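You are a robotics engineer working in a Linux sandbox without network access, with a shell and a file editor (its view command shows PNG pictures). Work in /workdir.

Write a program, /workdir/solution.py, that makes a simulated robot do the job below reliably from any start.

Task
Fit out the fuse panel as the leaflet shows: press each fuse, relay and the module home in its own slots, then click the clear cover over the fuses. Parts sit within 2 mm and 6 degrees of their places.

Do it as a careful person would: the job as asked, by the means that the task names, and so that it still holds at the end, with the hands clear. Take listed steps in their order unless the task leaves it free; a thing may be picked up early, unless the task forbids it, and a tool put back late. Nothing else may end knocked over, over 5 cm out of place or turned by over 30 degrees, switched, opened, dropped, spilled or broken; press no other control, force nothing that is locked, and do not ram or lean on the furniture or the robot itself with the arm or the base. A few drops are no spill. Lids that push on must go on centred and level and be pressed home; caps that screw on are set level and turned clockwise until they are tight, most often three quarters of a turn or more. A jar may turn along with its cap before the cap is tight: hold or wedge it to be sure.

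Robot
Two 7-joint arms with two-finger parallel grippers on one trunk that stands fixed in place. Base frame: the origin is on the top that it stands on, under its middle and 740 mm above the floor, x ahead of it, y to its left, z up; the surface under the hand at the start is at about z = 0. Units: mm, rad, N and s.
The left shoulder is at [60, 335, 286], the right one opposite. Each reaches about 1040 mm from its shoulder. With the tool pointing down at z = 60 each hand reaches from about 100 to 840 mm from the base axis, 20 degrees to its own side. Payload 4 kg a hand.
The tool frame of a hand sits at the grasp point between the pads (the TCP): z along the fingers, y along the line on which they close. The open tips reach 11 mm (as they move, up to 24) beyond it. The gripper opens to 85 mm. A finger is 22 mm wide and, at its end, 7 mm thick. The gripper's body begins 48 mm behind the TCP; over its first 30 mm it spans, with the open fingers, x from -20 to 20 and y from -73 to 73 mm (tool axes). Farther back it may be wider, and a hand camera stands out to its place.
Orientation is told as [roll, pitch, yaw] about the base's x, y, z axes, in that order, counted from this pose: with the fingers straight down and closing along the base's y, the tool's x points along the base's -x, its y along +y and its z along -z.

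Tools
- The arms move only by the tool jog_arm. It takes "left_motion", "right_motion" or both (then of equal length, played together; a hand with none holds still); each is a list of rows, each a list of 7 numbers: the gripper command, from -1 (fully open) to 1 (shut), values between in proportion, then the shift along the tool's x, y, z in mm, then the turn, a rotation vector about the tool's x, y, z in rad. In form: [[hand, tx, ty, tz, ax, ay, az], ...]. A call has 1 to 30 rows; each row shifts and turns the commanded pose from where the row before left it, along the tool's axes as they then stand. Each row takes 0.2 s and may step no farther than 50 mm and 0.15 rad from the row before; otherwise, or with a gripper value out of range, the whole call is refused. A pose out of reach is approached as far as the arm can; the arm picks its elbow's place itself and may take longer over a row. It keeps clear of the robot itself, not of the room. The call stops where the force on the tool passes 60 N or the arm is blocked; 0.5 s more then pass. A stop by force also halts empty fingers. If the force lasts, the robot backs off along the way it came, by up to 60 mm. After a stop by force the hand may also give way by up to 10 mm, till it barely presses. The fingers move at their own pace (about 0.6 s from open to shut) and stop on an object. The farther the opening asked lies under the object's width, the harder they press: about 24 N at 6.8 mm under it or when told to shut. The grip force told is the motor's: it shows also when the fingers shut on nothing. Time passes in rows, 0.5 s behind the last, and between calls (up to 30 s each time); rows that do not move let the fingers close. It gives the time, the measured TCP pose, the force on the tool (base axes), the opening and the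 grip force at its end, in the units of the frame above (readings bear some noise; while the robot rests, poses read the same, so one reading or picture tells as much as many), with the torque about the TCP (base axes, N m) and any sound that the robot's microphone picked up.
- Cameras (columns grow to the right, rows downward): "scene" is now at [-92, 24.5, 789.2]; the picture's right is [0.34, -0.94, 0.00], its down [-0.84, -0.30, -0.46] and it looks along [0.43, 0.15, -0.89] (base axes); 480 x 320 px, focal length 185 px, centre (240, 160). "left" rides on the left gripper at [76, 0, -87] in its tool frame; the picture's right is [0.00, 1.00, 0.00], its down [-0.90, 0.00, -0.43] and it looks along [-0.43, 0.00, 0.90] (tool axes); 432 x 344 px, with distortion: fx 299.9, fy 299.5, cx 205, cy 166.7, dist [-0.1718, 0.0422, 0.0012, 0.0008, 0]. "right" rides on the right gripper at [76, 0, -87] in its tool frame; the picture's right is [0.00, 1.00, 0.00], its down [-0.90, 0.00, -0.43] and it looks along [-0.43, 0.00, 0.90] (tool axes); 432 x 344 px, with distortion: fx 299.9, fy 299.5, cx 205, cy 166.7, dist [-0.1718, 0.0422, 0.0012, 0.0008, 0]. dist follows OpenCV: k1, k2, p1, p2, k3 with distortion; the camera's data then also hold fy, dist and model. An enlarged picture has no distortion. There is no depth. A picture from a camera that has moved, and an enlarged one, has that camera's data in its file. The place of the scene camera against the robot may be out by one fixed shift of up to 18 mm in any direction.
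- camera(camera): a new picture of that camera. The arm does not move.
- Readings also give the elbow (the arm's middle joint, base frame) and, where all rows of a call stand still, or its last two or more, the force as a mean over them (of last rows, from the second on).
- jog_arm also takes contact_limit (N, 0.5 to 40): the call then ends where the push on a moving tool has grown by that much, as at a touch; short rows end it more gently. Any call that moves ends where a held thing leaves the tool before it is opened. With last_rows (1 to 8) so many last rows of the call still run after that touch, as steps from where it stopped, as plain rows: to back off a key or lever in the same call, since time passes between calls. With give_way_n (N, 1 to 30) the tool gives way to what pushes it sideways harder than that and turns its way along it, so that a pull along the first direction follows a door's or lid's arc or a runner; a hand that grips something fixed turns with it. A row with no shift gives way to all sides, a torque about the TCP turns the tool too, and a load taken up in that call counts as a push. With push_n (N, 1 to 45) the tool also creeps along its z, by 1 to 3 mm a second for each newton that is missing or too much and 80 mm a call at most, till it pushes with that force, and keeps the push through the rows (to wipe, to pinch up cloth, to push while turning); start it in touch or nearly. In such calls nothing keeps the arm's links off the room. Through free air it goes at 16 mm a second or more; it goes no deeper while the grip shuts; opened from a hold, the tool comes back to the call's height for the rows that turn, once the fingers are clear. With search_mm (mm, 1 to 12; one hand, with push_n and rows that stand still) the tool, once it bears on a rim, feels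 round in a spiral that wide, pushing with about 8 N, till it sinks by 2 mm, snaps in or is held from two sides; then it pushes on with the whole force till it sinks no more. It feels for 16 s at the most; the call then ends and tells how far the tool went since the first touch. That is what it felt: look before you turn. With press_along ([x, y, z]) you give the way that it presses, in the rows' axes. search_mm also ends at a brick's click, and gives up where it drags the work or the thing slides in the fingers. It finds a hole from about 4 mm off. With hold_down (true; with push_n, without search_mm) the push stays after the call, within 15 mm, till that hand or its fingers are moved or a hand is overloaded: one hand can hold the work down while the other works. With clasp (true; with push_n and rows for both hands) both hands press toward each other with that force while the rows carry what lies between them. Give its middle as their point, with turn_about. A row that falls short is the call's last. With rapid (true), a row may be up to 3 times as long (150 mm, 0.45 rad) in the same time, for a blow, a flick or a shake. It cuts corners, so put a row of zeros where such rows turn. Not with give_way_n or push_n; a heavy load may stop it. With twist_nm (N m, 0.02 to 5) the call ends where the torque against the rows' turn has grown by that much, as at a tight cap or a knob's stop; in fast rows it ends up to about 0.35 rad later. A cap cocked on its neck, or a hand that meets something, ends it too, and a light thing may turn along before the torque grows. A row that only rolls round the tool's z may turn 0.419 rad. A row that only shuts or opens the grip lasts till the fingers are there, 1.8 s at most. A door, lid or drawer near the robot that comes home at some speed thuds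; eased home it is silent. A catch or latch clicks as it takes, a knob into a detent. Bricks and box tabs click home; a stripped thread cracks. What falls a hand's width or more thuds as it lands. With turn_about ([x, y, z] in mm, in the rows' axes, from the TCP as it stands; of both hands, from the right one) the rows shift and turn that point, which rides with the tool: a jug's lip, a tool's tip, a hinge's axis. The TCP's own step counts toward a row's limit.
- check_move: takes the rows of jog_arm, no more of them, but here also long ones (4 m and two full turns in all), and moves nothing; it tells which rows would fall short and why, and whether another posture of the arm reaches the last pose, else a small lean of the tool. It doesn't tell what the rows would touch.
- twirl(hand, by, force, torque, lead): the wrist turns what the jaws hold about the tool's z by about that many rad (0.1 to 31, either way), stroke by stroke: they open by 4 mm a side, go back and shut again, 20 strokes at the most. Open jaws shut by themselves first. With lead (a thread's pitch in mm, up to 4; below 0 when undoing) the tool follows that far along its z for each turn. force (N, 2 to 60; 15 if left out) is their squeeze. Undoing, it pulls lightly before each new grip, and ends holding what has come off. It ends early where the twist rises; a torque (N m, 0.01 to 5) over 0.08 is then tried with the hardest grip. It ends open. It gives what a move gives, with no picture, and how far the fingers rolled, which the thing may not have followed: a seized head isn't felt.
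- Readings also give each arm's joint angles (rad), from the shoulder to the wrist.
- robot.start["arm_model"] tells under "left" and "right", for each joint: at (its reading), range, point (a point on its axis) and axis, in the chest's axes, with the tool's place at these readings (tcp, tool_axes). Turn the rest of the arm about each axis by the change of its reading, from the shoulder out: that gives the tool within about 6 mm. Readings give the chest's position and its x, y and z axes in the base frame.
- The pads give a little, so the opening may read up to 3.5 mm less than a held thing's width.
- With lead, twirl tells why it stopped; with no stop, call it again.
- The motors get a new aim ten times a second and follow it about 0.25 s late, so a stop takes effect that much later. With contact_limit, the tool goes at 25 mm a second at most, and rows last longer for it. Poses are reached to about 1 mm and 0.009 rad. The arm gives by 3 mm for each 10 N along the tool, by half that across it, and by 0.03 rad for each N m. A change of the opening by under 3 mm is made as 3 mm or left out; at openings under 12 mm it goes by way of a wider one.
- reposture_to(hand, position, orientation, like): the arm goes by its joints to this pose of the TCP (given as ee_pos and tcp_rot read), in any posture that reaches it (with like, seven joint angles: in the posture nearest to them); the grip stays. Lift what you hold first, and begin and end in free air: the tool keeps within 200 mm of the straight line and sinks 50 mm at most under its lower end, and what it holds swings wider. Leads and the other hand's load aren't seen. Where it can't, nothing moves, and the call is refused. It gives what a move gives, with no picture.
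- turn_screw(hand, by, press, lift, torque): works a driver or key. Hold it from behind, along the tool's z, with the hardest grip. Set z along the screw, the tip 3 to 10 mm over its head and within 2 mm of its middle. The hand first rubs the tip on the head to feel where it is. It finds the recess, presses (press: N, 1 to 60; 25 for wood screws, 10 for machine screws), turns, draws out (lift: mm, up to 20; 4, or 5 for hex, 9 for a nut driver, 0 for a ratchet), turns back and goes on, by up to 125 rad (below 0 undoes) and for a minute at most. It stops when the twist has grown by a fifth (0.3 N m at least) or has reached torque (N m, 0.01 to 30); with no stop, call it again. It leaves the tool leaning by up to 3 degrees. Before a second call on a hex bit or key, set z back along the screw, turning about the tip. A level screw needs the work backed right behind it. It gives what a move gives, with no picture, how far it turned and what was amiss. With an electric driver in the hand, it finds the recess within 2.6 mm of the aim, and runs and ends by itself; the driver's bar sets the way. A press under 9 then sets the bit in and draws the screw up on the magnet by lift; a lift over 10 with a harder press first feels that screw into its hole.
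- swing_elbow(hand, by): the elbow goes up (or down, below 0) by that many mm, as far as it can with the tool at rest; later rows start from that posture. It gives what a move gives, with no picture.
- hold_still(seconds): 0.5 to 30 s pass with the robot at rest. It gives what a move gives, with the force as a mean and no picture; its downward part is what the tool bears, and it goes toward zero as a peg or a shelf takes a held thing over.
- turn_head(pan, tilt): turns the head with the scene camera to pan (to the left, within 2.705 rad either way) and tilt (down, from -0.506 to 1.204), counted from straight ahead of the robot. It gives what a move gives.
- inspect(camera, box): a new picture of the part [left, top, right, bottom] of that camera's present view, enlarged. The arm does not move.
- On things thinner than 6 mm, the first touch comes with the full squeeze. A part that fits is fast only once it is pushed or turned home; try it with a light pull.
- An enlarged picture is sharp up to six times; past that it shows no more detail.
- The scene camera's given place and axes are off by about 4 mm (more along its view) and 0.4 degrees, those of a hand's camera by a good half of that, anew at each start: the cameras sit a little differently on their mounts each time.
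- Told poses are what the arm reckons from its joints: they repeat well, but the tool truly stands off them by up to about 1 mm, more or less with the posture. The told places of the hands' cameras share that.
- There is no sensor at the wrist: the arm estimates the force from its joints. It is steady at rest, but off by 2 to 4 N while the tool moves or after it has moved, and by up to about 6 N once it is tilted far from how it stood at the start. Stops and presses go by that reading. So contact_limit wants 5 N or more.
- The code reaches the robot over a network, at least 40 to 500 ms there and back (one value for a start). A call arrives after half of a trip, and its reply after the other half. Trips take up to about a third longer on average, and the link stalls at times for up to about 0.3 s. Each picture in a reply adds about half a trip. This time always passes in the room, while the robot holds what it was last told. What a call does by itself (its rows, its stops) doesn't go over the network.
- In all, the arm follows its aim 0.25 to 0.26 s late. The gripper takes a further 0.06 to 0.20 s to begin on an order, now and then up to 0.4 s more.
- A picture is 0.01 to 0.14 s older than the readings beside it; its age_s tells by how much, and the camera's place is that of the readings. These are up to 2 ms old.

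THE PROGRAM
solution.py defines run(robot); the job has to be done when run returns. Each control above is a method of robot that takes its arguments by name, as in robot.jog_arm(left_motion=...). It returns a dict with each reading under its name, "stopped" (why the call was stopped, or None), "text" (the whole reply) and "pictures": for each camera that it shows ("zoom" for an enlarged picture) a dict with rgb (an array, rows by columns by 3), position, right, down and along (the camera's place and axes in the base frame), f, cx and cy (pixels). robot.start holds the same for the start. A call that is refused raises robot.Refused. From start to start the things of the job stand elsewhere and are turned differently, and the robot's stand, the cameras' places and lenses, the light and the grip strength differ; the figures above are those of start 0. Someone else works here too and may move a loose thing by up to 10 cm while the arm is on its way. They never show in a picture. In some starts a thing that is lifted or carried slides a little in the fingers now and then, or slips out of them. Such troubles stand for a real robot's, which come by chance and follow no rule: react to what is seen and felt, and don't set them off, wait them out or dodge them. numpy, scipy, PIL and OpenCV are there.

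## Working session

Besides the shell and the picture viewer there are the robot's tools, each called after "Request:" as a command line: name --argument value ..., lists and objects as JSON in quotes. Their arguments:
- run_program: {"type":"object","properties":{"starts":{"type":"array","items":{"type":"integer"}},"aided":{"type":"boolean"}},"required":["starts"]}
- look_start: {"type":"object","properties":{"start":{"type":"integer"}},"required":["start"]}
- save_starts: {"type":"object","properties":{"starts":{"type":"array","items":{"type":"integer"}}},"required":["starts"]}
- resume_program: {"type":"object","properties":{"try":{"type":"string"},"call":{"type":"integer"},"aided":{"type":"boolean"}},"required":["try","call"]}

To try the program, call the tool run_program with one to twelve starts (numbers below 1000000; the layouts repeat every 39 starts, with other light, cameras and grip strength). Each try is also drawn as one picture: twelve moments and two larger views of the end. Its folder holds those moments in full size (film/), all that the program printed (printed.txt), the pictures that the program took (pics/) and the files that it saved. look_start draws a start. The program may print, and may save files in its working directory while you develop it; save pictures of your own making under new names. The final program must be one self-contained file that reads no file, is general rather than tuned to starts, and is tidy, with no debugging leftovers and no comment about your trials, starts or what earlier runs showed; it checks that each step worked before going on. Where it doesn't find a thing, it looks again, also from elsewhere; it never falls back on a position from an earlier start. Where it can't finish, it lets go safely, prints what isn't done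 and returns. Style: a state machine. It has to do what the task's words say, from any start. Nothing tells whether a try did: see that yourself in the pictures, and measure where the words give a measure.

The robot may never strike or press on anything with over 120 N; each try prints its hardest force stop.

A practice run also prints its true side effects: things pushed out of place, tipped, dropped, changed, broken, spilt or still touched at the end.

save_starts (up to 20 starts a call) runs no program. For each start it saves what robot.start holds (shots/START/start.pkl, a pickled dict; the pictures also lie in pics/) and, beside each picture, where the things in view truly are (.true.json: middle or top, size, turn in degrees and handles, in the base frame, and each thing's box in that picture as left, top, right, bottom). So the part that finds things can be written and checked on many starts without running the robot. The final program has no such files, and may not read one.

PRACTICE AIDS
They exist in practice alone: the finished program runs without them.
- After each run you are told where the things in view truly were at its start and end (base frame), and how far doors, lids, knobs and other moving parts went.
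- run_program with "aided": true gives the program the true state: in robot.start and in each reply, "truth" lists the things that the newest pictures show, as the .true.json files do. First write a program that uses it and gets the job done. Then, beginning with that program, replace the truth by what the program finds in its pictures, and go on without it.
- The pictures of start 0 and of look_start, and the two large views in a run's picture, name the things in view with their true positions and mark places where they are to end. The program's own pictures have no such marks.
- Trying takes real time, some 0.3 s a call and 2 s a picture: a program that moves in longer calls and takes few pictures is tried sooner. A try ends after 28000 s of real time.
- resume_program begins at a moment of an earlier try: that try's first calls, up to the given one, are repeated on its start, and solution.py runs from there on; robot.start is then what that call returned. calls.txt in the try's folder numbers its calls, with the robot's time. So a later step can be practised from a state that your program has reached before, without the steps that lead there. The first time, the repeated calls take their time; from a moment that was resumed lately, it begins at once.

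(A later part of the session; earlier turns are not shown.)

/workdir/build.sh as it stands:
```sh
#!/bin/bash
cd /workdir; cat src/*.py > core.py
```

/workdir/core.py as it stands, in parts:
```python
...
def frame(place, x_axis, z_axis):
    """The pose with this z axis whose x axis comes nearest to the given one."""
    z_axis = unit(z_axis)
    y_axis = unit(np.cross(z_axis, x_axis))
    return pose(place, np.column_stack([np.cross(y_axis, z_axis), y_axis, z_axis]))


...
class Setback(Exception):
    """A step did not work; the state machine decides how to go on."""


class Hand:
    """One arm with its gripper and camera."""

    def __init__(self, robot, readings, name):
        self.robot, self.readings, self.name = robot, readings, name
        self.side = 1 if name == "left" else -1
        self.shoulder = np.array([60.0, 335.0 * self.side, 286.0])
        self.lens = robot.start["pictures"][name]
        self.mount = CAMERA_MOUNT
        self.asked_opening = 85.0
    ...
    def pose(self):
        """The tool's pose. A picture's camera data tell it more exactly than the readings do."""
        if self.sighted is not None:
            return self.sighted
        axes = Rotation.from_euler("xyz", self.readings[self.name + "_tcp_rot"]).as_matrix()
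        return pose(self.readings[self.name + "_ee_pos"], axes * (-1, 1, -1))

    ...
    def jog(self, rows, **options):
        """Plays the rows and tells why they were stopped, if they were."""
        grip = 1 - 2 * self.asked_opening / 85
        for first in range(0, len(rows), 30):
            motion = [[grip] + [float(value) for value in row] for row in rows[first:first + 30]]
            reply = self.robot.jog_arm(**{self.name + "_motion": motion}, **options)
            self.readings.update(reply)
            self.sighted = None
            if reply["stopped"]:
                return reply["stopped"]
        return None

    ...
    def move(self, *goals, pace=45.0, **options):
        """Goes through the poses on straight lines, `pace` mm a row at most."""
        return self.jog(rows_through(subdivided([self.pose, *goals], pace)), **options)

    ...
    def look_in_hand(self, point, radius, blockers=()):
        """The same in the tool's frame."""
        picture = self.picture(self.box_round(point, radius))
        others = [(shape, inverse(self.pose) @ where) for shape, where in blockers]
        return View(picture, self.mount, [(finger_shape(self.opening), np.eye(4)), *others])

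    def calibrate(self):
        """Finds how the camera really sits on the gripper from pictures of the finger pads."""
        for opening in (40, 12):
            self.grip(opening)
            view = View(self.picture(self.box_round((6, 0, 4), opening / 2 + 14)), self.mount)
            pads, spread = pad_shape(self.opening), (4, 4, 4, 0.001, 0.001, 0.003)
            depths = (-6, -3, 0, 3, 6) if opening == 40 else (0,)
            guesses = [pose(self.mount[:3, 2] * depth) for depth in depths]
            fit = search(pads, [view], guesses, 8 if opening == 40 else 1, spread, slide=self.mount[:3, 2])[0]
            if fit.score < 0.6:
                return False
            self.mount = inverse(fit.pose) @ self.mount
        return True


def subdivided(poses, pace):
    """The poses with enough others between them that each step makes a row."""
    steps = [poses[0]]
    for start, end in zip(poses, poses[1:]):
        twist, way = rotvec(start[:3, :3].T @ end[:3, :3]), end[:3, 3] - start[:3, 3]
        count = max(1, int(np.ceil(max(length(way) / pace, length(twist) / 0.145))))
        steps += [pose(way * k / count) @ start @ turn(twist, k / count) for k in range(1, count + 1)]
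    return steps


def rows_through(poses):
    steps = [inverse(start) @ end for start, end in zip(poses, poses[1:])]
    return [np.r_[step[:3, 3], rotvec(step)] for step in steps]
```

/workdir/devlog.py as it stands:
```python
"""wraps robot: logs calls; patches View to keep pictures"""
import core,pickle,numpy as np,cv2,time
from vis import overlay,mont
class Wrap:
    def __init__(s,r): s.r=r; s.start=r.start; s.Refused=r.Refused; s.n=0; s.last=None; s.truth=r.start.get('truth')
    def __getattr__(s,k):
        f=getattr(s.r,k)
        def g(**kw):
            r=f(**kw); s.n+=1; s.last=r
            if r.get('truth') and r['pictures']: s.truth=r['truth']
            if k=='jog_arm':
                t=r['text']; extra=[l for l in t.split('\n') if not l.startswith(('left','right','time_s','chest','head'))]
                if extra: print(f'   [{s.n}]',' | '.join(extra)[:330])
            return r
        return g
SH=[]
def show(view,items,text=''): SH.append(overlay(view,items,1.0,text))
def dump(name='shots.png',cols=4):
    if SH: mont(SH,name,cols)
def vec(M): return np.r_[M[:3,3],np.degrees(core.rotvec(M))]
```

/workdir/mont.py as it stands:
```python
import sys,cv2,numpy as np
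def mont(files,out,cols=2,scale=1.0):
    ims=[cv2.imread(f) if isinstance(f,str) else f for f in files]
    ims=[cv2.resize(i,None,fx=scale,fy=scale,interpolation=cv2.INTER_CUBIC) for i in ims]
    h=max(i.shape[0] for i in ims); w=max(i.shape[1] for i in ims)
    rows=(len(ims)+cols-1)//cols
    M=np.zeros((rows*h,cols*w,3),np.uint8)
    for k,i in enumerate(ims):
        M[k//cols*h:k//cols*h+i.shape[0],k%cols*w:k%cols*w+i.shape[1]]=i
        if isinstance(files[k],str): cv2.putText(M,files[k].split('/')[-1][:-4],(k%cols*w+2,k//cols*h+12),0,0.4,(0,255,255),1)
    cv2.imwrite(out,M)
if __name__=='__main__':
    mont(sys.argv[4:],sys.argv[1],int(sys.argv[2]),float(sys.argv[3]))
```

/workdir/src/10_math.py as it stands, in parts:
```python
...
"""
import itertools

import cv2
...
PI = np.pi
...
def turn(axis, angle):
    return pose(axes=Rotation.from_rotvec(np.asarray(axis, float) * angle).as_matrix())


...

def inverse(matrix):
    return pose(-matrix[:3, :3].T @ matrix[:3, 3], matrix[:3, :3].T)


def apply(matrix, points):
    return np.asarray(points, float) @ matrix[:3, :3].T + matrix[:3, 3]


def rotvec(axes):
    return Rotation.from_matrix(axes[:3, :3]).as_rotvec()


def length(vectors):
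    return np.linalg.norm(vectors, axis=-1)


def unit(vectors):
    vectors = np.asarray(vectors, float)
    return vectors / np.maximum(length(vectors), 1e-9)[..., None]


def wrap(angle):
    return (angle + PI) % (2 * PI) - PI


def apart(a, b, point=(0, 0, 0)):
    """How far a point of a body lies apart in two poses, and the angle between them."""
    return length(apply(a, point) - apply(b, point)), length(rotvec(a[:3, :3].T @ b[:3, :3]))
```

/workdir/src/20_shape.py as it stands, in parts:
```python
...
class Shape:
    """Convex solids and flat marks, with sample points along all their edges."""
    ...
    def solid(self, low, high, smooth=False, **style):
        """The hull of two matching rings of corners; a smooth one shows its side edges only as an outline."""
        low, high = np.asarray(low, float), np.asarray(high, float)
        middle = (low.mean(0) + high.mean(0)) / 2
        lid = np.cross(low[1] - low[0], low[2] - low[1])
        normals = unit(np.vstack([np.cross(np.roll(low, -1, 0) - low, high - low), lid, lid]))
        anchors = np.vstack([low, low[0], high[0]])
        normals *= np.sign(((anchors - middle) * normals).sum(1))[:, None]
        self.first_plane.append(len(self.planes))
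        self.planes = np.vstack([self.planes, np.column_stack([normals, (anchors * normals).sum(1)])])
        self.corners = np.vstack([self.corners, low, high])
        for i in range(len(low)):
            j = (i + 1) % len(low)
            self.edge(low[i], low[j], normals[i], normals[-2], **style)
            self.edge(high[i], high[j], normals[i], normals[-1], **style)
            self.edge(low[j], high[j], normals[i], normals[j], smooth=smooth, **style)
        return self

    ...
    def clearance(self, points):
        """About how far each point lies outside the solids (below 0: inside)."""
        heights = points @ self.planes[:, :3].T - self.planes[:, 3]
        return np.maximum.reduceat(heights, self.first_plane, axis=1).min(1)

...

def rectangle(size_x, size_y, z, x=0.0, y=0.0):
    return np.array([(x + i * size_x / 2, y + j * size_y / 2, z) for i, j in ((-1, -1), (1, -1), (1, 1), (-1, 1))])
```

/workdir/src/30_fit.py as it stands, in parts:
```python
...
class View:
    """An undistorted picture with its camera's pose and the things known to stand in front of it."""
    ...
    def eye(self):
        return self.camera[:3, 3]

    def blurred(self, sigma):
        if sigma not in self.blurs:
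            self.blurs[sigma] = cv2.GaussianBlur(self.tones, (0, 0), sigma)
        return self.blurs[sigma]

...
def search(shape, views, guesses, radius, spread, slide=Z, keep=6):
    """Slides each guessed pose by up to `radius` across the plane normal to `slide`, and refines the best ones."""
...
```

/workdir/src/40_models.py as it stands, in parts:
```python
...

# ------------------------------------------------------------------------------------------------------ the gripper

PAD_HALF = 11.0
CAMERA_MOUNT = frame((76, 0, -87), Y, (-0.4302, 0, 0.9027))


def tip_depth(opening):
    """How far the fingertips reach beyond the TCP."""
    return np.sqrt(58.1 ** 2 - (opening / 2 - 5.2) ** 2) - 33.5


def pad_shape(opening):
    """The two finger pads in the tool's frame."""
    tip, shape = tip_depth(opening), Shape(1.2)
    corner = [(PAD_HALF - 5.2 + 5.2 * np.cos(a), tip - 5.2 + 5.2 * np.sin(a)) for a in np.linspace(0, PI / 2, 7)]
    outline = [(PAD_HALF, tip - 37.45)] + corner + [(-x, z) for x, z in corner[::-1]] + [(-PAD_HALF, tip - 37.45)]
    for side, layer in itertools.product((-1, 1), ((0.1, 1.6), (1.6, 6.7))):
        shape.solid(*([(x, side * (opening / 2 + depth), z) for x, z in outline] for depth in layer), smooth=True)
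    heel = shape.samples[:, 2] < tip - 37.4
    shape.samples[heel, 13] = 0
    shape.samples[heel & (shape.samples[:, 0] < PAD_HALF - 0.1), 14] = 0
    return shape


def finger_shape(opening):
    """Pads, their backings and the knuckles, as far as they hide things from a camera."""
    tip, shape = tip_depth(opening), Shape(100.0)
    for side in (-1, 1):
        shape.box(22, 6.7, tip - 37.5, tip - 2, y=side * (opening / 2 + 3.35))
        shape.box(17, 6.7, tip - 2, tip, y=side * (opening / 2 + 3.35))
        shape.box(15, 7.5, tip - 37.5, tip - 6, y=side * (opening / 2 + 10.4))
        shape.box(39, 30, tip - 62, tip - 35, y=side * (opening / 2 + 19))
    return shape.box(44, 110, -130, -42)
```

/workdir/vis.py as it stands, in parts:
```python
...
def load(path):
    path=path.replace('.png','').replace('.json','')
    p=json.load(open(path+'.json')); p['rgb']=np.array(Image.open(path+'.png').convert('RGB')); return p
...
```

View /workdir/v/a.png

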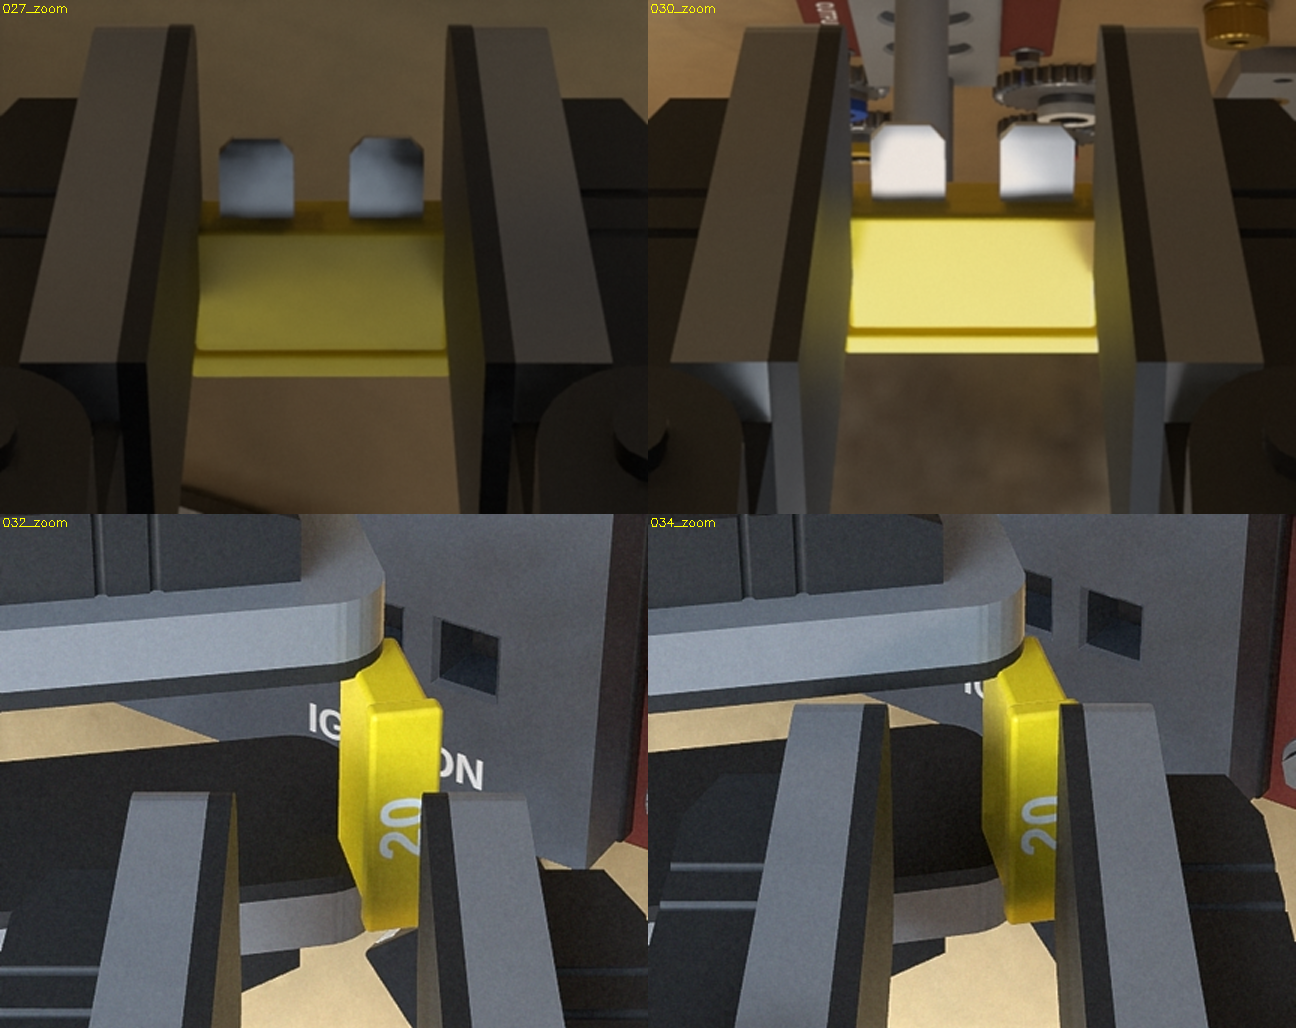

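```bash
cd /workdir
python - <<'E'
import pickle,numpy as np
np.set_printoptions(precision=2,suppress=True,linewidth=200)
s=pickle.load(open('shots/0/start.pkl','rb'))
print(s.keys())
for h in('left','right'):
    m=s['arm_model'][h]
    print(type(m), m.keys() if isinstance(m,dict) else len(m))
    for k,v in m.items():
        if isinstance(v,list) and isinstance(v[0],dict):
            for j in v: print(j)
        else: print(k,v)
E
grep -rl check_move runs/*/solution.py | head; grep -h -i -m3 -A3 "fall short\|falls short\|reach" runs/00[2-7]*/printed.txt | cut -c1-400 | head -20
```

```text
dict_keys(['stopped', 'text', 'time_s', 'left_ee_pos', 'left_tcp_rot', 'left_ft_force', 'left_moment', 'left_grip_width', 'left_finger_force', 'left_joint angles', 'left_elbow', 'right_ee_pos', 'right_tcp_rot', 'right_ft_force', 'right_moment', 'right_grip_width', 'right_finger_force', 'right_joint angles', 'right_elbow', 'chest position', 'chest axes', 'head pan, tilt', 'pictures', 'arm_model'])
<class 'dict'> dict_keys(['at', 'range', 'point', 'axis', 'slides', 'tcp', 'tool_axes'])
at [-0.02426, 0.19181, 0.39706, 1.5872, -0.07522, 1.37741, -2.71189]
range [[-3.05433, 3.05433], [-2.19911, 2.19911], [-3.05433, 3.05433], [0.03491, 2.53073], [-3.05433, 3.05433], [-2.04204, 2.04204], [-3.05433, 3.05433]]
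point [[60.0, 330.0, -128.3], [59.9, 335.4, 0.0], [99.8, 342.7, 206.6], [142.4, 337.9, 412.6], [331.0, 417.2, 372.2], [425.6, 460.3, 351.8], [425.7, 460.2, 184.4]]
axis [[0.0, 0.0, -1.0], [-0.0243, 0.9997, 0.0], [0.1905, 0.0046, 0.9817], [-0.402, 0.9127, 0.0737], [0.8924, 0.4085, -0.1918], [-0.4163, 0.9093, -0.0001], [0.0004, 0.0001, -1.0]]
slides [False, False, False, False, False, False, False]
tcp [425.8, 460.2, 42.3]
tool_axes [[-1.0, 0.0005, -0.0004], [0.0005, 1.0, 0.0001], [0.0004, 0.0001, -1.0]]
<class 'dict'> dict_keys(['at', 'range', 'point', 'axis', 'slides', 'tcp', 'tool_axes'])
at [0.42726, 0.49515, -0.30665, 1.41686, 0.15219, 1.2514, 2.39267]
range [[-3.05433, 3.05433], [-2.19911, 2.19911], [-3.05433, 3.05433], [0.03491, 2.53073], [-3.05433, 3.05433], [-2.04204, 2.04204], [-3.05433, 3.05433]]
point [[60.0, -330.0, -128.3], [62.2, -334.9, 0.0], [155.9, -299.3, 185.1], [242.8, -253.0, 371.2], [384.0, -113.7, 306.9], [457.7, -45.2, 273.8], [457.9, -45.0, 106.3]]
axis [[0.0, 0.0, 1.0], [-0.4144, 0.9101, 0.0], [-0.4325, -0.1969, -0.8799], [-0.6368, 0.7576, 0.1435], [-0.6971, -0.6452, 0.3127], [-0.6794, 0.7338, -0.0006], [-0.0014, -0.0005, 1.0]]
slides [False, False, False, False, False, False, False]
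tcp [458.1, -44.9, -35.7]
tool_axes [[-1.0, 0.0019, -0.0014], [0.0019, 1.0, 0.0005], [0.0014, 0.0005, -1.0]]
```

```bash
cd /workdir && cat > solution.py <<'E'
import sys; sys.path.insert(0,'/workdir')
from core import *
from devlog import *
def down(p,h): return frame(p,[np.cos(h),np.sin(h),0],-Z)
def run(robot):
    rd=dict(robot.start); L,R=Hand(robot,rd,'left'),Hand(robot,rd,'right')
    L.move(down([380,460,330],1.6)); L.move(down([330,560,330],0.7))
    R.move(down([380,-150,300],1.6)); R.move(down([380,-150,250],.5))
    def chk(h,*goals):
        rows=[[0]+list(map(float,r)) for r in rows_through([h.pose,*goals])]
        r=robot.check_move(**{h.name+'_motion':rows}); return r
    r=chk(R,down([300,100,200],1),down([300,100,30],1)); print({k:v for k,v in r.items()})
    r=chk(R,down([300,450,200],1),down([300,450,30],1)); print({k:v for k,v in r.items()})
    r=chk(R,down([55,-142,200],1),down([55,-142,30],1)); print(r['text'])
    r=chk(R,down([300,100,200],2.5),down([300,100,200],4.2),down([300,100,200],5.2)); print(r['text'])
    for p in [(234,210),(307,68),(234,410),(184,-140),(307,-280),(57,87),(33,79),(89,-20),(84,-39),(21,140),(73,271),(24,214),(500,200),(510,-400)]:
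        az=np.arctan2(p[1]+335,p[0]-60); s=''
        for rel in np.radians([-180,-170,-150,-120,-90,-45,0,45,90,120,150,170,180]):
            try:
                r=chk(R,down([*p,200],az),down([*p,200],az+rel/2),down([*p,200],az+rel),down([*p,30],az+rel)); t=r['text']
                s+='.' if 'short' not in t or 'no row' in t.lower() else 'x'
            except robot.Refused as e: s+='R'
        print(p,round(np.hypot(p[1]+335,p[0]-60)),s,t[:200] if 'x' in s[-1] else '')
E
```

```text
(no output)
```

Request:
run_program --starts '[0]' --aided true

```text
start 0: the program ran to its end; ended at 23 s after 190 calls; force stops 0; side effects: none; picture: runs/012_start0/film.png
truly, at the start (base frame, mm): red fuse middle [446.0, 232.0, 2.0], turned -110.0 degrees; orange fuse middle [389.0, 449.0, 2.0], turned 73.0 degrees; green fuse middle [323.0, 419.0, 2.0], turned -74.0 degrees; yellow fuse middle [423.0, 109.0, 2.0], turned 114.0 degrees; black relay middle [415.0, 49.0, 14.0], turned -55.0 degrees; blue relay middle [318.0, -171.0, 14.0], turned -49.0 degrees; black relay middle [177.0, 62.0, 14.0], turned -139.0 degrees; flasher relay middle [450.0, 175.0, 15.0], turned -73.0 degrees; ignition module middle [449.0, -54.0, 12.0], turned -87.0 degrees; fuse cover middle [375.0, 315.0, 18.0], turned -84.0 degrees; ignition holder middle [377.0, -52.0, 7.0], turned -90.0 degrees; fuse panel leaflet middle [599.0, 131.0, 133.0], turned -88.0 degrees; relay holder middle [264.0, -62.0, 7.0], turned -90.0 degrees; input shaft middle [442.0, -325.0, 59.0], turned -90.0 degrees; red banded input gear middle [312.0, -252.0, 10.0], turned -90.0 degrees; yellow banded input gear middle [357.0, -317.0, 10.0], turned -90.0 degrees
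truly, at the end (base frame, mm): red fuse middle [446.0, 232.0, 2.0], turned -110.0 degrees; orange fuse middle [389.0, 449.0, 2.0], turned 73.0 degrees; green fuse middle [323.0, 419.0, 2.0], turned -74.0 degrees; yellow fuse middle [423.0, 109.0, 2.0], turned 114.0 degrees; black relay middle [415.0, 49.0, 14.0], turned -55.0 degrees; blue relay middle [318.0, -171.0, 14.0], turned -49.0 degrees; black relay middle [177.0, 62.0, 14.0], turned -139.0 degrees; flasher relay middle [450.0, 175.0, 15.0], turned -73.0 degrees; ignition module middle [449.0, -54.0, 12.0], turned -87.0 degrees; fuse cover middle [375.0, 315.0, 18.0], turned -84.0 degrees; ignition holder middle [377.0, -52.0, 7.0], turned -90.0 degrees; input shaft middle [442.0, -325.0, 59.0], turned -90.0 degrees; red banded input gear middle [312.0, -252.0, 10.0], turned -90.0 degrees; relay holder middle [264.0, -62.0, 7.0], turned -90.0 degrees; yellow banded input gear middle [357.0, -317.0, 10.0], turned -90.0 degrees; output shaft middle [442.0, -379.0, 59.0], turned -90.0 degrees
': 'red banded input gear', 'centre': [312.0, -252.0, 10.0], 'size': [46.0, 46.0, 19.0], 'yaw': -90.0, 'tilt': 0, 'foot_top_z': [0.0, 19.0]}, {'name': 'relay holder', 'centre': [264.0, -62.0, 7.0], 'size': [108.0, 108.0, 14.0], 'yaw': -90.0, 'tilt': 0, 'foot_top_z': [0.0, 14.0]}, {'name': 'yellow banded input gear', 'centre': [357.0, -317.0, 10.0], 'size': [37.0, 38.0, 19.0], 'yaw': -90.0, 'tilt': 0, 'foot_top_z': [0.0, 19.0]}, {'name': 'output shaft', 'centre': [442.0, -379.0, 59.0], 'size': [22.0, 22.0, 109.0], 'yaw': -90.0, 'tilt': 0, 'foot_top_z': [5.0, 114.0]}], 'pictures': {}}
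right hand would fall short: row 2 (row 2: joint 4 at its end (1 is at the shoulder); short by 93.0 mm and 0.0 rad; no clear posture reaches the last pose from here; it does with the tool turned by [-0.14, -0.227, 0.0] rad about the base axes)
right hand would fall short: row 3 (row 3: joint 6, 7 at its end (1 is at the shoulder); short by 1.0 mm and 0.07 rad; another posture of the arm reaches the last pose)
(234, 210) 572 ............. 
(307, 68) 473 ............. 
(234, 410) 765 xxxxxxxxxxxxx right hand would fall short: row 1, 2, 3, 4 (row 1: joint 4 at its end (1 is at the shoulder); short by 69.0 mm and 0.105 rad; no clear posture reaches the last pose from here; it does with the tool t
(184, -140) 231 xxxx......... 
(307, -280) 253 ............. 
(57, 87) 422 ..xx...x..x.. 
(33, 79) 415 x.xxx..xxxxxx right hand would fall short: row 3, 4 (row 3: the arm would meet the robot's body; short by 0.0 mm and 1.1 rad; no clear posture reaches the last pose from here; it does with the tool turned by [-0.26
(89, -20) 316 xxx..xx.x.xxx right hand would fall short: row 4 (row 4: the arm would meet the robot's body; short by 44.0 mm and 0.0 rad; no clear posture reaches the last pose from here)
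(84, -39) 297 xx...xx..xxxx right hand would fall short: row 4 (row 4: the arm would meet the robot's body; short by 40.0 mm and 0.0 rad; no clear posture reaches the last pose from here)
(21, 140) 477 ............. 
(73, 271) 606 xxxxxxxxxxxxx right hand would fall short: row 1, 2, 3, 4 (row 1: the arm would meet the other arm; short by 74.0 mm and 0.14 rad; no clear posture reaches the last pose from here; it does with the tool turned by [
(24, 214) 550 xxxxxxxxxxxxx right hand would fall short: row 1, 2, 3, 4 (row 1: the arm would meet the other arm; short by 64.0 mm and 0.14 rad; another posture of the arm reaches the last pose)
(500, 200) 693 ............. 
(510, -400) 455 .............
```

```bash
cd /workdir
head -c 300 runs/012_start0/printed.txt; echo; ls runs/005_start3/pics | grep png | tr '\n' ' '; cat runs/005_start3/solution.py; python mont.py v/a.png 5 0.72 shots/{0,1,2,3,4,5,6,7,8,9,10,11,12,13,14,15,16,17,18,19}/pics/000_scene.png
```

```text
{'stopped': None, 'text': 'every row is in reach', 'every row is in reach': '', 'truth': [{'name': 'red fuse', 'centre': [446.0, 232.0, 2.0], 'size': [19.0, 5.0, 19.0], 'yaw': -110.0, 'tilt': 87, 'foot_top_z': [-1.0, 6.0]}, {'name': 'orange fuse', 'centre': [389.0, 449.0, 2.0], 'size': [19.0, 5.0, 1
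000_left.png 000_right.png 000_scene.png 004_scene.png 005_zoom.png 006_zoom.png import sys,os; sys.path.insert(0,'/workdir')
from dev import *
def run(robot):
    b=Bot(robot)
    T={t['name']:t for t in robot.start['truth']}
    if 'relay holder' in T: P=np.array(T['relay holder']['centre'])+[0,197,0]
    else: P=np.array([264,135,7.])
    b.up(robot.jog_arm(left_motion=b.rows('left',[420,max(P[1]+380,350),330],R0,-1,n=12),right_motion=b.rows('right',[420,min(P[1]-400,-330),330],R0,-1,n=12)))
    r=robot.turn_head(pan=float(np.arctan2(P[1],P[0]+100)),tilt=1.15)
    print(r['text'][-200:], r['pictures'].keys())
    s=robot.camera(camera='scene')['pictures']['scene']
    def z(X,a):
        d=np.array(X)-s['position']; u=s['cx']+s['f']*d@s['right']/(d@s['along']); v=s['cy']+s['f']*d@s['down']/(d@s['along'])
        r=robot.inspect(camera='scene',box=[int(u-a),int(v-a*2/3),int(u+a),int(v+a*2/3)])
        b.log.append(dict(pic=r['pictures']['zoom'],truth=r['truth']))
    z(P+[20,0,0],95); z(P,40)
    if 'fuse panel leaflet' in T: z(np.array(T['fuse panel leaflet']['centre'])-[40,0,0],55)
    b.save()
```

View /workdir/v/a.png

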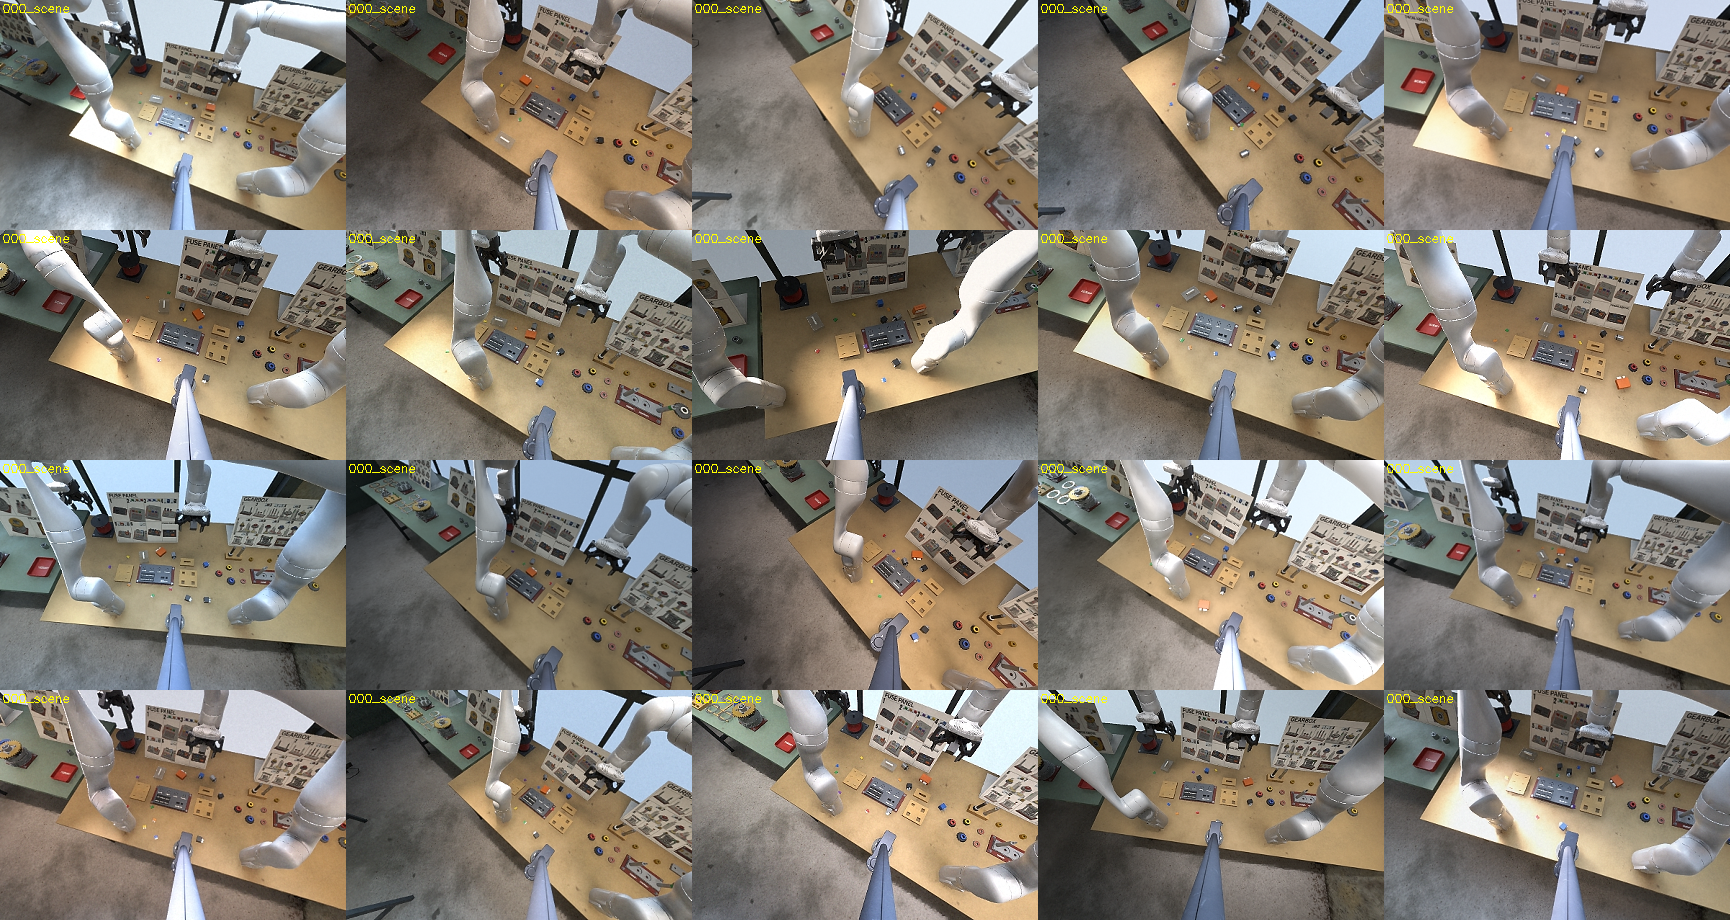

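```bash
cd /workdir && python - <<'E'
s=open('src/20_shape.py').read()
s=s.replace('''        self.corners = np.vstack([self.corners, low, high])
''','''        if style.get("weight", 1) > 0:
            self.corners = np.vstack([self.corners, low, high])
''')
s=s.replace('''def rectangle(''','''def clearance(shape, where, others):
    """About the least distance from a shape to any of the others, given as pairs of shape and pose."""
    least = 1e3
    for other, there in others:
        across = inverse(there) @ where
        least = min(least, other.clearance(apply(across, shape.samples[:, :3])).min(),
                    shape.clearance(apply(inverse(across), other.samples[:, :3])).min())
    return least


def rectangle(''')
open('src/20_shape.py','w').write(s)
s=open('src/40_models.py').read()
s=s[:s.index('# ------------------------------------------------------------------------------------------------------ the gripper')]
s+='''# ------------------------------------------------------------------------------------------------------ the gripper

PAD_HALF, PAD_ROUND = 11.0, 5.2
CAMERA_MOUNT = frame((76, 0, -87), Y, (-0.4302, 0, 0.9027))


def tip_depth(opening):
    """How far the fingertips reach beyond the TCP."""
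    return np.sqrt(58.1 ** 2 - (opening / 2 - 5.2) ** 2) - 33.5


def add_pads(shape, opening, tip, layers, facets):
    arc = [(PAD_HALF + PAD_ROUND * (np.cos(a) - 1), tip + PAD_ROUND * (np.sin(a) - 1))
           for a in np.linspace(0, PI / 2, facets + 1)]
    outline = [(PAD_HALF, tip - 37.45)] + arc + [(-x, z) for x, z in arc[::-1]] + [(-PAD_HALF, tip - 37.45)]
    for side, layer in itertools.product((-1, 1), layers):
        shape.solid(*([(x, side * (opening / 2 + depth), z) for x, z in outline] for depth in layer), smooth=True)
    return shape


def add_hand(shape, opening):
    """Adds the pads' backings, the knuckles, the gripper's body, the camera and the wrist."""
    tip = tip_depth(opening)
    shape.spacing = 4.0
    for side in (-1, 1):
        shape.box(15, 7.5, tip - 37.5, tip - 6, y=side * (opening / 2 + 10.4), weight=0)
        shape.box(39, 28, tip - 62, tip - 35, y=side * (opening / 2 + 17), weight=0)
    shape.spacing = 12.0
    shape.box(40, 132, -85, -48, weight=0).box(76, 76, -150, -78, weight=0).box(88, 88, -330, -150, weight=0)
    return shape


def pad_shape(opening):
    """The hand as a camera sees it: only the pads have edges to be fitted."""
    tip = tip_depth(opening)
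    shape = add_pads(Shape(1.2), opening, tip, ((0.1, 1.6), (1.6, 6.7)), 6)
    heel = shape.samples[:, 2] < tip - 37.4
    shape.samples[heel, 13] = 0
    shape.samples[heel & (shape.samples[:, 0] < PAD_HALF - 0.1), 14] = 0
    return add_hand(shape, opening)


@functools.lru_cache(maxsize=64)
def hand_shape(opening, trim=0.0):
    """The room that the hand takes up, with its fingertips shorter by `trim`."""
    return add_hand(add_pads(Shape(2.0), opening, tip_depth(opening) - trim, ((0, 6.7),), 2), opening)


@functools.lru_cache(maxsize=64)
def whole_hand_shape(opening, trim=0.0):
    return copy.deepcopy(hand_shape(opening, trim)).box(66, 50, -128, -72, x=68)
'''
open('src/40_models.py','w').write(s)
s=open('src/10_math.py').read()
s=s.replace("import itertools\n","import copy\nimport functools\nimport itertools\n")
s=s.replace('''def inverse(''','''def pointing_down(place, heading):
    """The pose of a tool that points down, with its x axis (the camera's side) toward the heading."""
    return frame(place, toward(heading), -Z)


def toward(heading):
    return np.array([np.cos(heading), np.sin(heading), 0.0])


def heading_of(vector):
    return np.arctan2(vector[1], vector[0])


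def inverse(''')
open('src/10_math.py','w').write(s)
E
cat > src/50_hand.py <<'E'


# --------------------------------------------------------------------------------------------------------- one hand

TRANSIT_HEIGHT = 190.0
WRIST_LENGTH = 309.5


class Setback(Exception):
    """A step did not work; the state machine decides how to go on."""


class Hand:
    """One arm with its gripper and camera."""

    def __init__(self, robot, readings, name):
        self.robot, self.readings, self.name = robot, readings, name
        self.side = 1 if name == "left" else -1
        self.shoulder = np.array([60.0, 335.0 * self.side, 286.0])
        self.lens = robot.start["pictures"][name]
        self.mount = CAMERA_MOUNT
        self.asked_opening = 85.0
        self.sighted = None
        self.rest = pointing_down(self.shoulder + (250, 230 * self.side, 60), 0.7 * self.side)

    @property
    def pose(self):
        """The tool's pose. A picture's camera data tell it more exactly than the readings do."""
        if self.sighted is not None:
            return self.sighted
        axes = Rotation.from_euler("xyz", self.readings[self.name + "_tcp_rot"]).as_matrix()
        return pose(self.readings[self.name + "_ee_pos"], axes * (-1, 1, -1))

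    @property
    def opening(self):
        return self.readings[self.name + "_grip_width"]

    @property
    def force(self):
        return np.array(self.readings[self.name + "_ft_force"], float)

    @property
    def shape(self):
        return hand_shape(round(self.opening, 1))

    def motion(self, rows):
        grip = 1 - 2 * self.asked_opening / 85
        return {self.name + "_motion": [[grip] + [float(value) for value in row] for row in rows]}

    def jog(self, rows, **options):
        """Plays the rows and tells why they were stopped, if they were."""
        for first in range(0, len(rows), 30):
            reply = self.robot.jog_arm(**self.motion(rows[first:first + 30]), **options)
            self.readings.update(reply)
            self.sighted = None
            if reply["stopped"]:
                return reply["stopped"]
        return None

    def grip(self, opening):
        self.asked_opening = float(np.clip(opening, 0, 85))
        self.jog([np.zeros(6)])

    def move(self, *goals, pace=45.0, **options):
        """Goes through the poses on straight lines, `pace` mm a row at most."""
        return self.jog(rows_through(subdivided([self.pose, *goals], pace)), **options)

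    def bearings(self, tool):
        """A pose told as the wrist's distance and heading from the shoulder, the TCP's height, the turn of the
        wrist and the lean of the tool. Paths that are straight in these keep the joints within their ranges."""
        wrist = apply(tool, -WRIST_LENGTH * Z) - self.shoulder
        lean = unit(np.cross(-Z, tool[:3, 2])) * np.arccos(np.clip(-tool[2, 2], -1, 1))
        roll = wrap(heading_of((turn(lean, -1) @ tool)[:3, 0]) - heading_of(wrist))
        return np.r_[length(wrist[:2]), heading_of(wrist), tool[2, 3], roll, lean]

    def pose_at(self, bearings):
        distance, heading, height, roll = bearings[:4]
        tool = turn(bearings[4:], 1) @ pointing_down((0, 0, 0), heading + roll)
        place = self.shoulder + distance * toward(heading) + WRIST_LENGTH * tool[:3, 2]
        return pose((place[0], place[1], height)) @ tool

    def route(self, goal, height):
        """The poses of a way that rises to the height, swings round the shoulder and comes down to the goal."""
        start, end = self.bearings(self.pose), self.bearings(goal)
        wound = -self.side * self.readings[self.name + "_joint angles"][6]
        start[3] = wound + wrap(start[3] - wound)
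        if abs(end[3] - start[3]) > PI and abs(end[3]) > 3.0:
            end[3] = start[3] + wrap(end[3] - start[3])
        start[2], end[2] = max(start[2], height), max(end[2], height)
        count = 1 + int(length((end - start) * (0.01, 4, 0, 1.5, 2, 2, 2)))
        return [self.pose_at(start + (end - start) * k / count) for k in range(count + 1)] + [goal]

    def travel(self, goal, height=TRANSIT_HEIGHT):
        stopped = self.move(*self.route(goal, height))
        if not stopped and not self.is_at(goal):
            stopped = self.move(goal)
        if stopped or not self.is_at(goal):
            raise Setback(f"the {self.name} hand did not get where it was sent ({stopped})")

    def is_at(self, goal):
        distance, angle = apart(self.pose, goal)
        return distance < 4 and angle < 0.04

    def spans(self, tool, margin=0.0):
        """Whether the arm's length suits a pose."""
        return 250 + margin < length(apply(tool, -WRIST_LENGTH * Z) - self.shoulder) < 722 - margin

    def reaches(self, *goals):
        """Whether the arm can travel to the first pose and go on through the others."""
        if not all(self.spans(goal) for goal in goals):
            return False
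        rows = rows_through([self.pose, *self.route(goals[0], TRANSIT_HEIGHT), *goals[1:]])
        try:
            return "fall short" not in self.robot.check_move(**self.motion(rows))["text"]
        except self.robot.Refused:
            return False

    def park(self):
        if not self.is_at(self.rest):
            self.travel(self.rest)

    def picture(self, point, radius):
        """An enlarged picture of a ball round a point that is given in the tool's frame."""
        local = apply(inverse(self.mount), point)
        slope = local[:2] / max(local[2], 1)
        spread = min(slope @ slope, 2.0)
        bend = self.lens.get("dist", (0, 0))
        middle = (self.lens["cx"], self.lens["cy"]) + self.lens["f"] * slope * (
            1 + bend[0] * spread + bend[1] * spread ** 2)
        picture = enlarged(self.robot, self.name, middle, self.lens["f"] * radius / max(local[2], 1))
        self.sighted = frame(picture["position"], picture["right"], picture["along"]) @ inverse(CAMERA_MOUNT)
        return picture

    def look(self, point, radius, blockers=()):
        """A view of a ball round a point, in the base frame."""
        picture = self.picture(apply(inverse(self.pose), point), radius)
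        return View(picture, self.pose @ self.mount, [(self.shape, self.pose), *blockers])

    def look_in_hand(self, point, radius):
        """The same in the tool's frame."""
        return View(self.picture(point, radius), self.mount, [(self.shape, np.eye(4))])

    def calibrate(self):
        """Finds how the camera really sits on the gripper from pictures of the finger pads."""
        for opening in (40, 12):
            self.grip(opening)
            view = View(self.picture((6, 0, 4), opening / 2 + 14), self.mount)
            pads, spread = pad_shape(self.opening), (4, 4, 4, 0.001, 0.001, 0.003)
            depths = (-6, -3, 0, 3, 6) if opening == 40 else (0,)
            guesses = [pose(self.mount[:3, 2] * depth) for depth in depths]
            fit = search(pads, [view], guesses, 8 if opening == 40 else 1, spread, slide=self.mount[:3, 2])[0]
            if fit.score < 0.6:
                return False
            self.mount = inverse(fit.pose) @ self.mount
        return True


def enlarged(robot, camera, middle, half_height):
    size = np.array(robot.start["pictures"][camera]["rgb"].shape[1::-1])
    half = size / size[1] * np.clip(half_height, size[1] / 12, size[1] / 2)
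    middle = np.clip(middle, half, size - half)
    box = [int(round(edge)) for edge in np.r_[middle - half, middle + half]]
    return robot.inspect(camera=camera, box=box)["pictures"]["zoom"]


def subdivided(poses, pace):
    """The poses with enough others between them that each step makes a row."""
    steps = [poses[0]]
    for end in poses[1:]:
        start = steps[-1]
        twist, way = rotvec(start[:3, :3].T @ end[:3, :3]), end[:3, 3] - start[:3, 3]
        count = int(np.ceil(max(length(way) / pace, length(twist) / 0.145) - 1e-4))
        steps += [pose(way * k / count) @ start @ turn(twist, k / count) for k in range(1, count + 1)]
    return steps if len(steps) > 1 else steps * 2


def rows_through(poses):
    steps = [inverse(start) @ end for start, end in zip(poses, poses[1:])]
    return [np.r_[step[:3, 3], rotvec(step)] for step in steps]
E
python - <<'E'
s=open('/workdir/src/30_fit.py').read()
s=s.replace('''    def blurred(self''','''    def moved(self, by, blockers=()):
        """The same view told in another frame, with further blockers given in that frame."""
        view = copy.copy(self)
        view.camera = by @ self.camera
        view.blockers = [(shape, by @ where) for shape, where in self.blockers] + list(blockers)
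        return view

    def blurred(self''')
open('/workdir/src/30_fit.py','w').write(s)
E
./build.sh; python -c "import core"; python - <<'E'
import json,glob
for f in ['shots/0/pics/000_scene.true.json']:
    for t in json.load(open('/workdir/'+f)) if isinstance(json.load(open('/workdir/'+f)),list) else json.load(open('/workdir/'+f))['things']: print({k:v for k,v in t.items() if k!='box'})
E
```

```text
{'name': 'red fuse', 'centre': [446.0, 232.0, 2.0], 'size': [19.0, 5.0, 19.0], 'yaw': -110.0, 'tilt': 87, 'foot_top_z': [-1.0, 6.0]}
{'name': 'orange fuse', 'centre': [389.0, 449.0, 2.0], 'size': [19.0, 5.0, 19.0], 'yaw': 73.0, 'tilt': 87, 'foot_top_z': [-1.0, 6.0]}
{'name': 'green fuse', 'centre': [323.0, 419.0, 2.0], 'size': [19.0, 5.0, 19.0], 'yaw': -74.0, 'tilt': 87, 'foot_top_z': [-1.0, 6.0]}
{'name': 'yellow fuse', 'centre': [423.0, 109.0, 2.0], 'size': [19.0, 5.0, 19.0], 'yaw': 114.0, 'tilt': 87, 'foot_top_z': [-1.0, 6.0]}
{'name': 'black relay', 'centre': [415.0, 49.0, 14.0], 'size': [28.0, 28.0, 37.0], 'yaw': -55.0, 'tilt': 90, 'foot_top_z': [0.0, 28.0]}
{'name': 'blue relay', 'centre': [318.0, -171.0, 14.0], 'size': [28.0, 28.0, 37.0], 'yaw': -49.0, 'tilt': 90, 'foot_top_z': [0.0, 28.0]}
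{'name': 'black relay', 'centre': [177.0, 62.0, 14.0], 'size': [28.0, 28.0, 37.0], 'yaw': -139.0, 'tilt': 90, 'foot_top_z': [0.0, 28.0]}
{'name': 'flasher relay', 'centre': [450.0, 175.0, 15.0], 'size': [31.0, 31.0, 45.0], 'yaw': -73.0, 'tilt': 91, 'foot_top_z': [-4.0, 35.0]}
{'name': 'ignition module', 'centre': [449.0, -54.0, 12.0], 'size': [58.0, 24.0, 55.0], 'yaw': -87.0, 'tilt': 90, 'foot_top_z': [0.0, 24.0]}
{'name': 'fuse cover', 'centre': [375.0, 315.0, 18.0], 'size': [88.0, 56.0, 35.0], 'yaw': -84.0, 'tilt': 0, 'foot_top_z': [0.0, 35.0]}
{'name': 'ignition holder', 'centre': [377.0, -52.0, 7.0], 'size': [88.0, 52.0, 14.0], 'yaw': -90.0, 'tilt': 0, 'foot_top_z': [0.0, 14.0]}
{'name': 'fuse panel leaflet', 'centre': [599.0, 131.0, 133.0], 'size': [420.0, 193.0, 265.0], 'yaw': -88.0, 'tilt': 0, 'foot_top_z': [0.0, 265.0]}
{'name': 'relay holder', 'centre': [264.0, -62.0, 7.0], 'size': [108.0, 108.0, 14.0], 'yaw': -90.0, 'tilt': 0, 'foot_top_z': [0.0, 14.0]}
{'name': 'input shaft', 'centre': [442.0, -325.0, 59.0], 'size': [29.0, 30.0, 109.0], 'yaw': -90.0, 'tilt': 0, 'foot_top_z': [5.0, 114.0]}
{'name': 'red banded input gear', 'centre': [312.0, -252.0, 10.0], 'size': [46.0, 46.0, 19.0], 'yaw': -90.0, 'tilt': 0, 'foot_top_z': [0.0, 19.0]}
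{'name': 'yellow banded input gear', 'centre': [357.0, -317.0, 10.0], 'size': [37.0, 38.0, 19.0], 'yaw': -90.0, 'tilt': 0, 'foot_top_z': [0.0, 19.0]}
```

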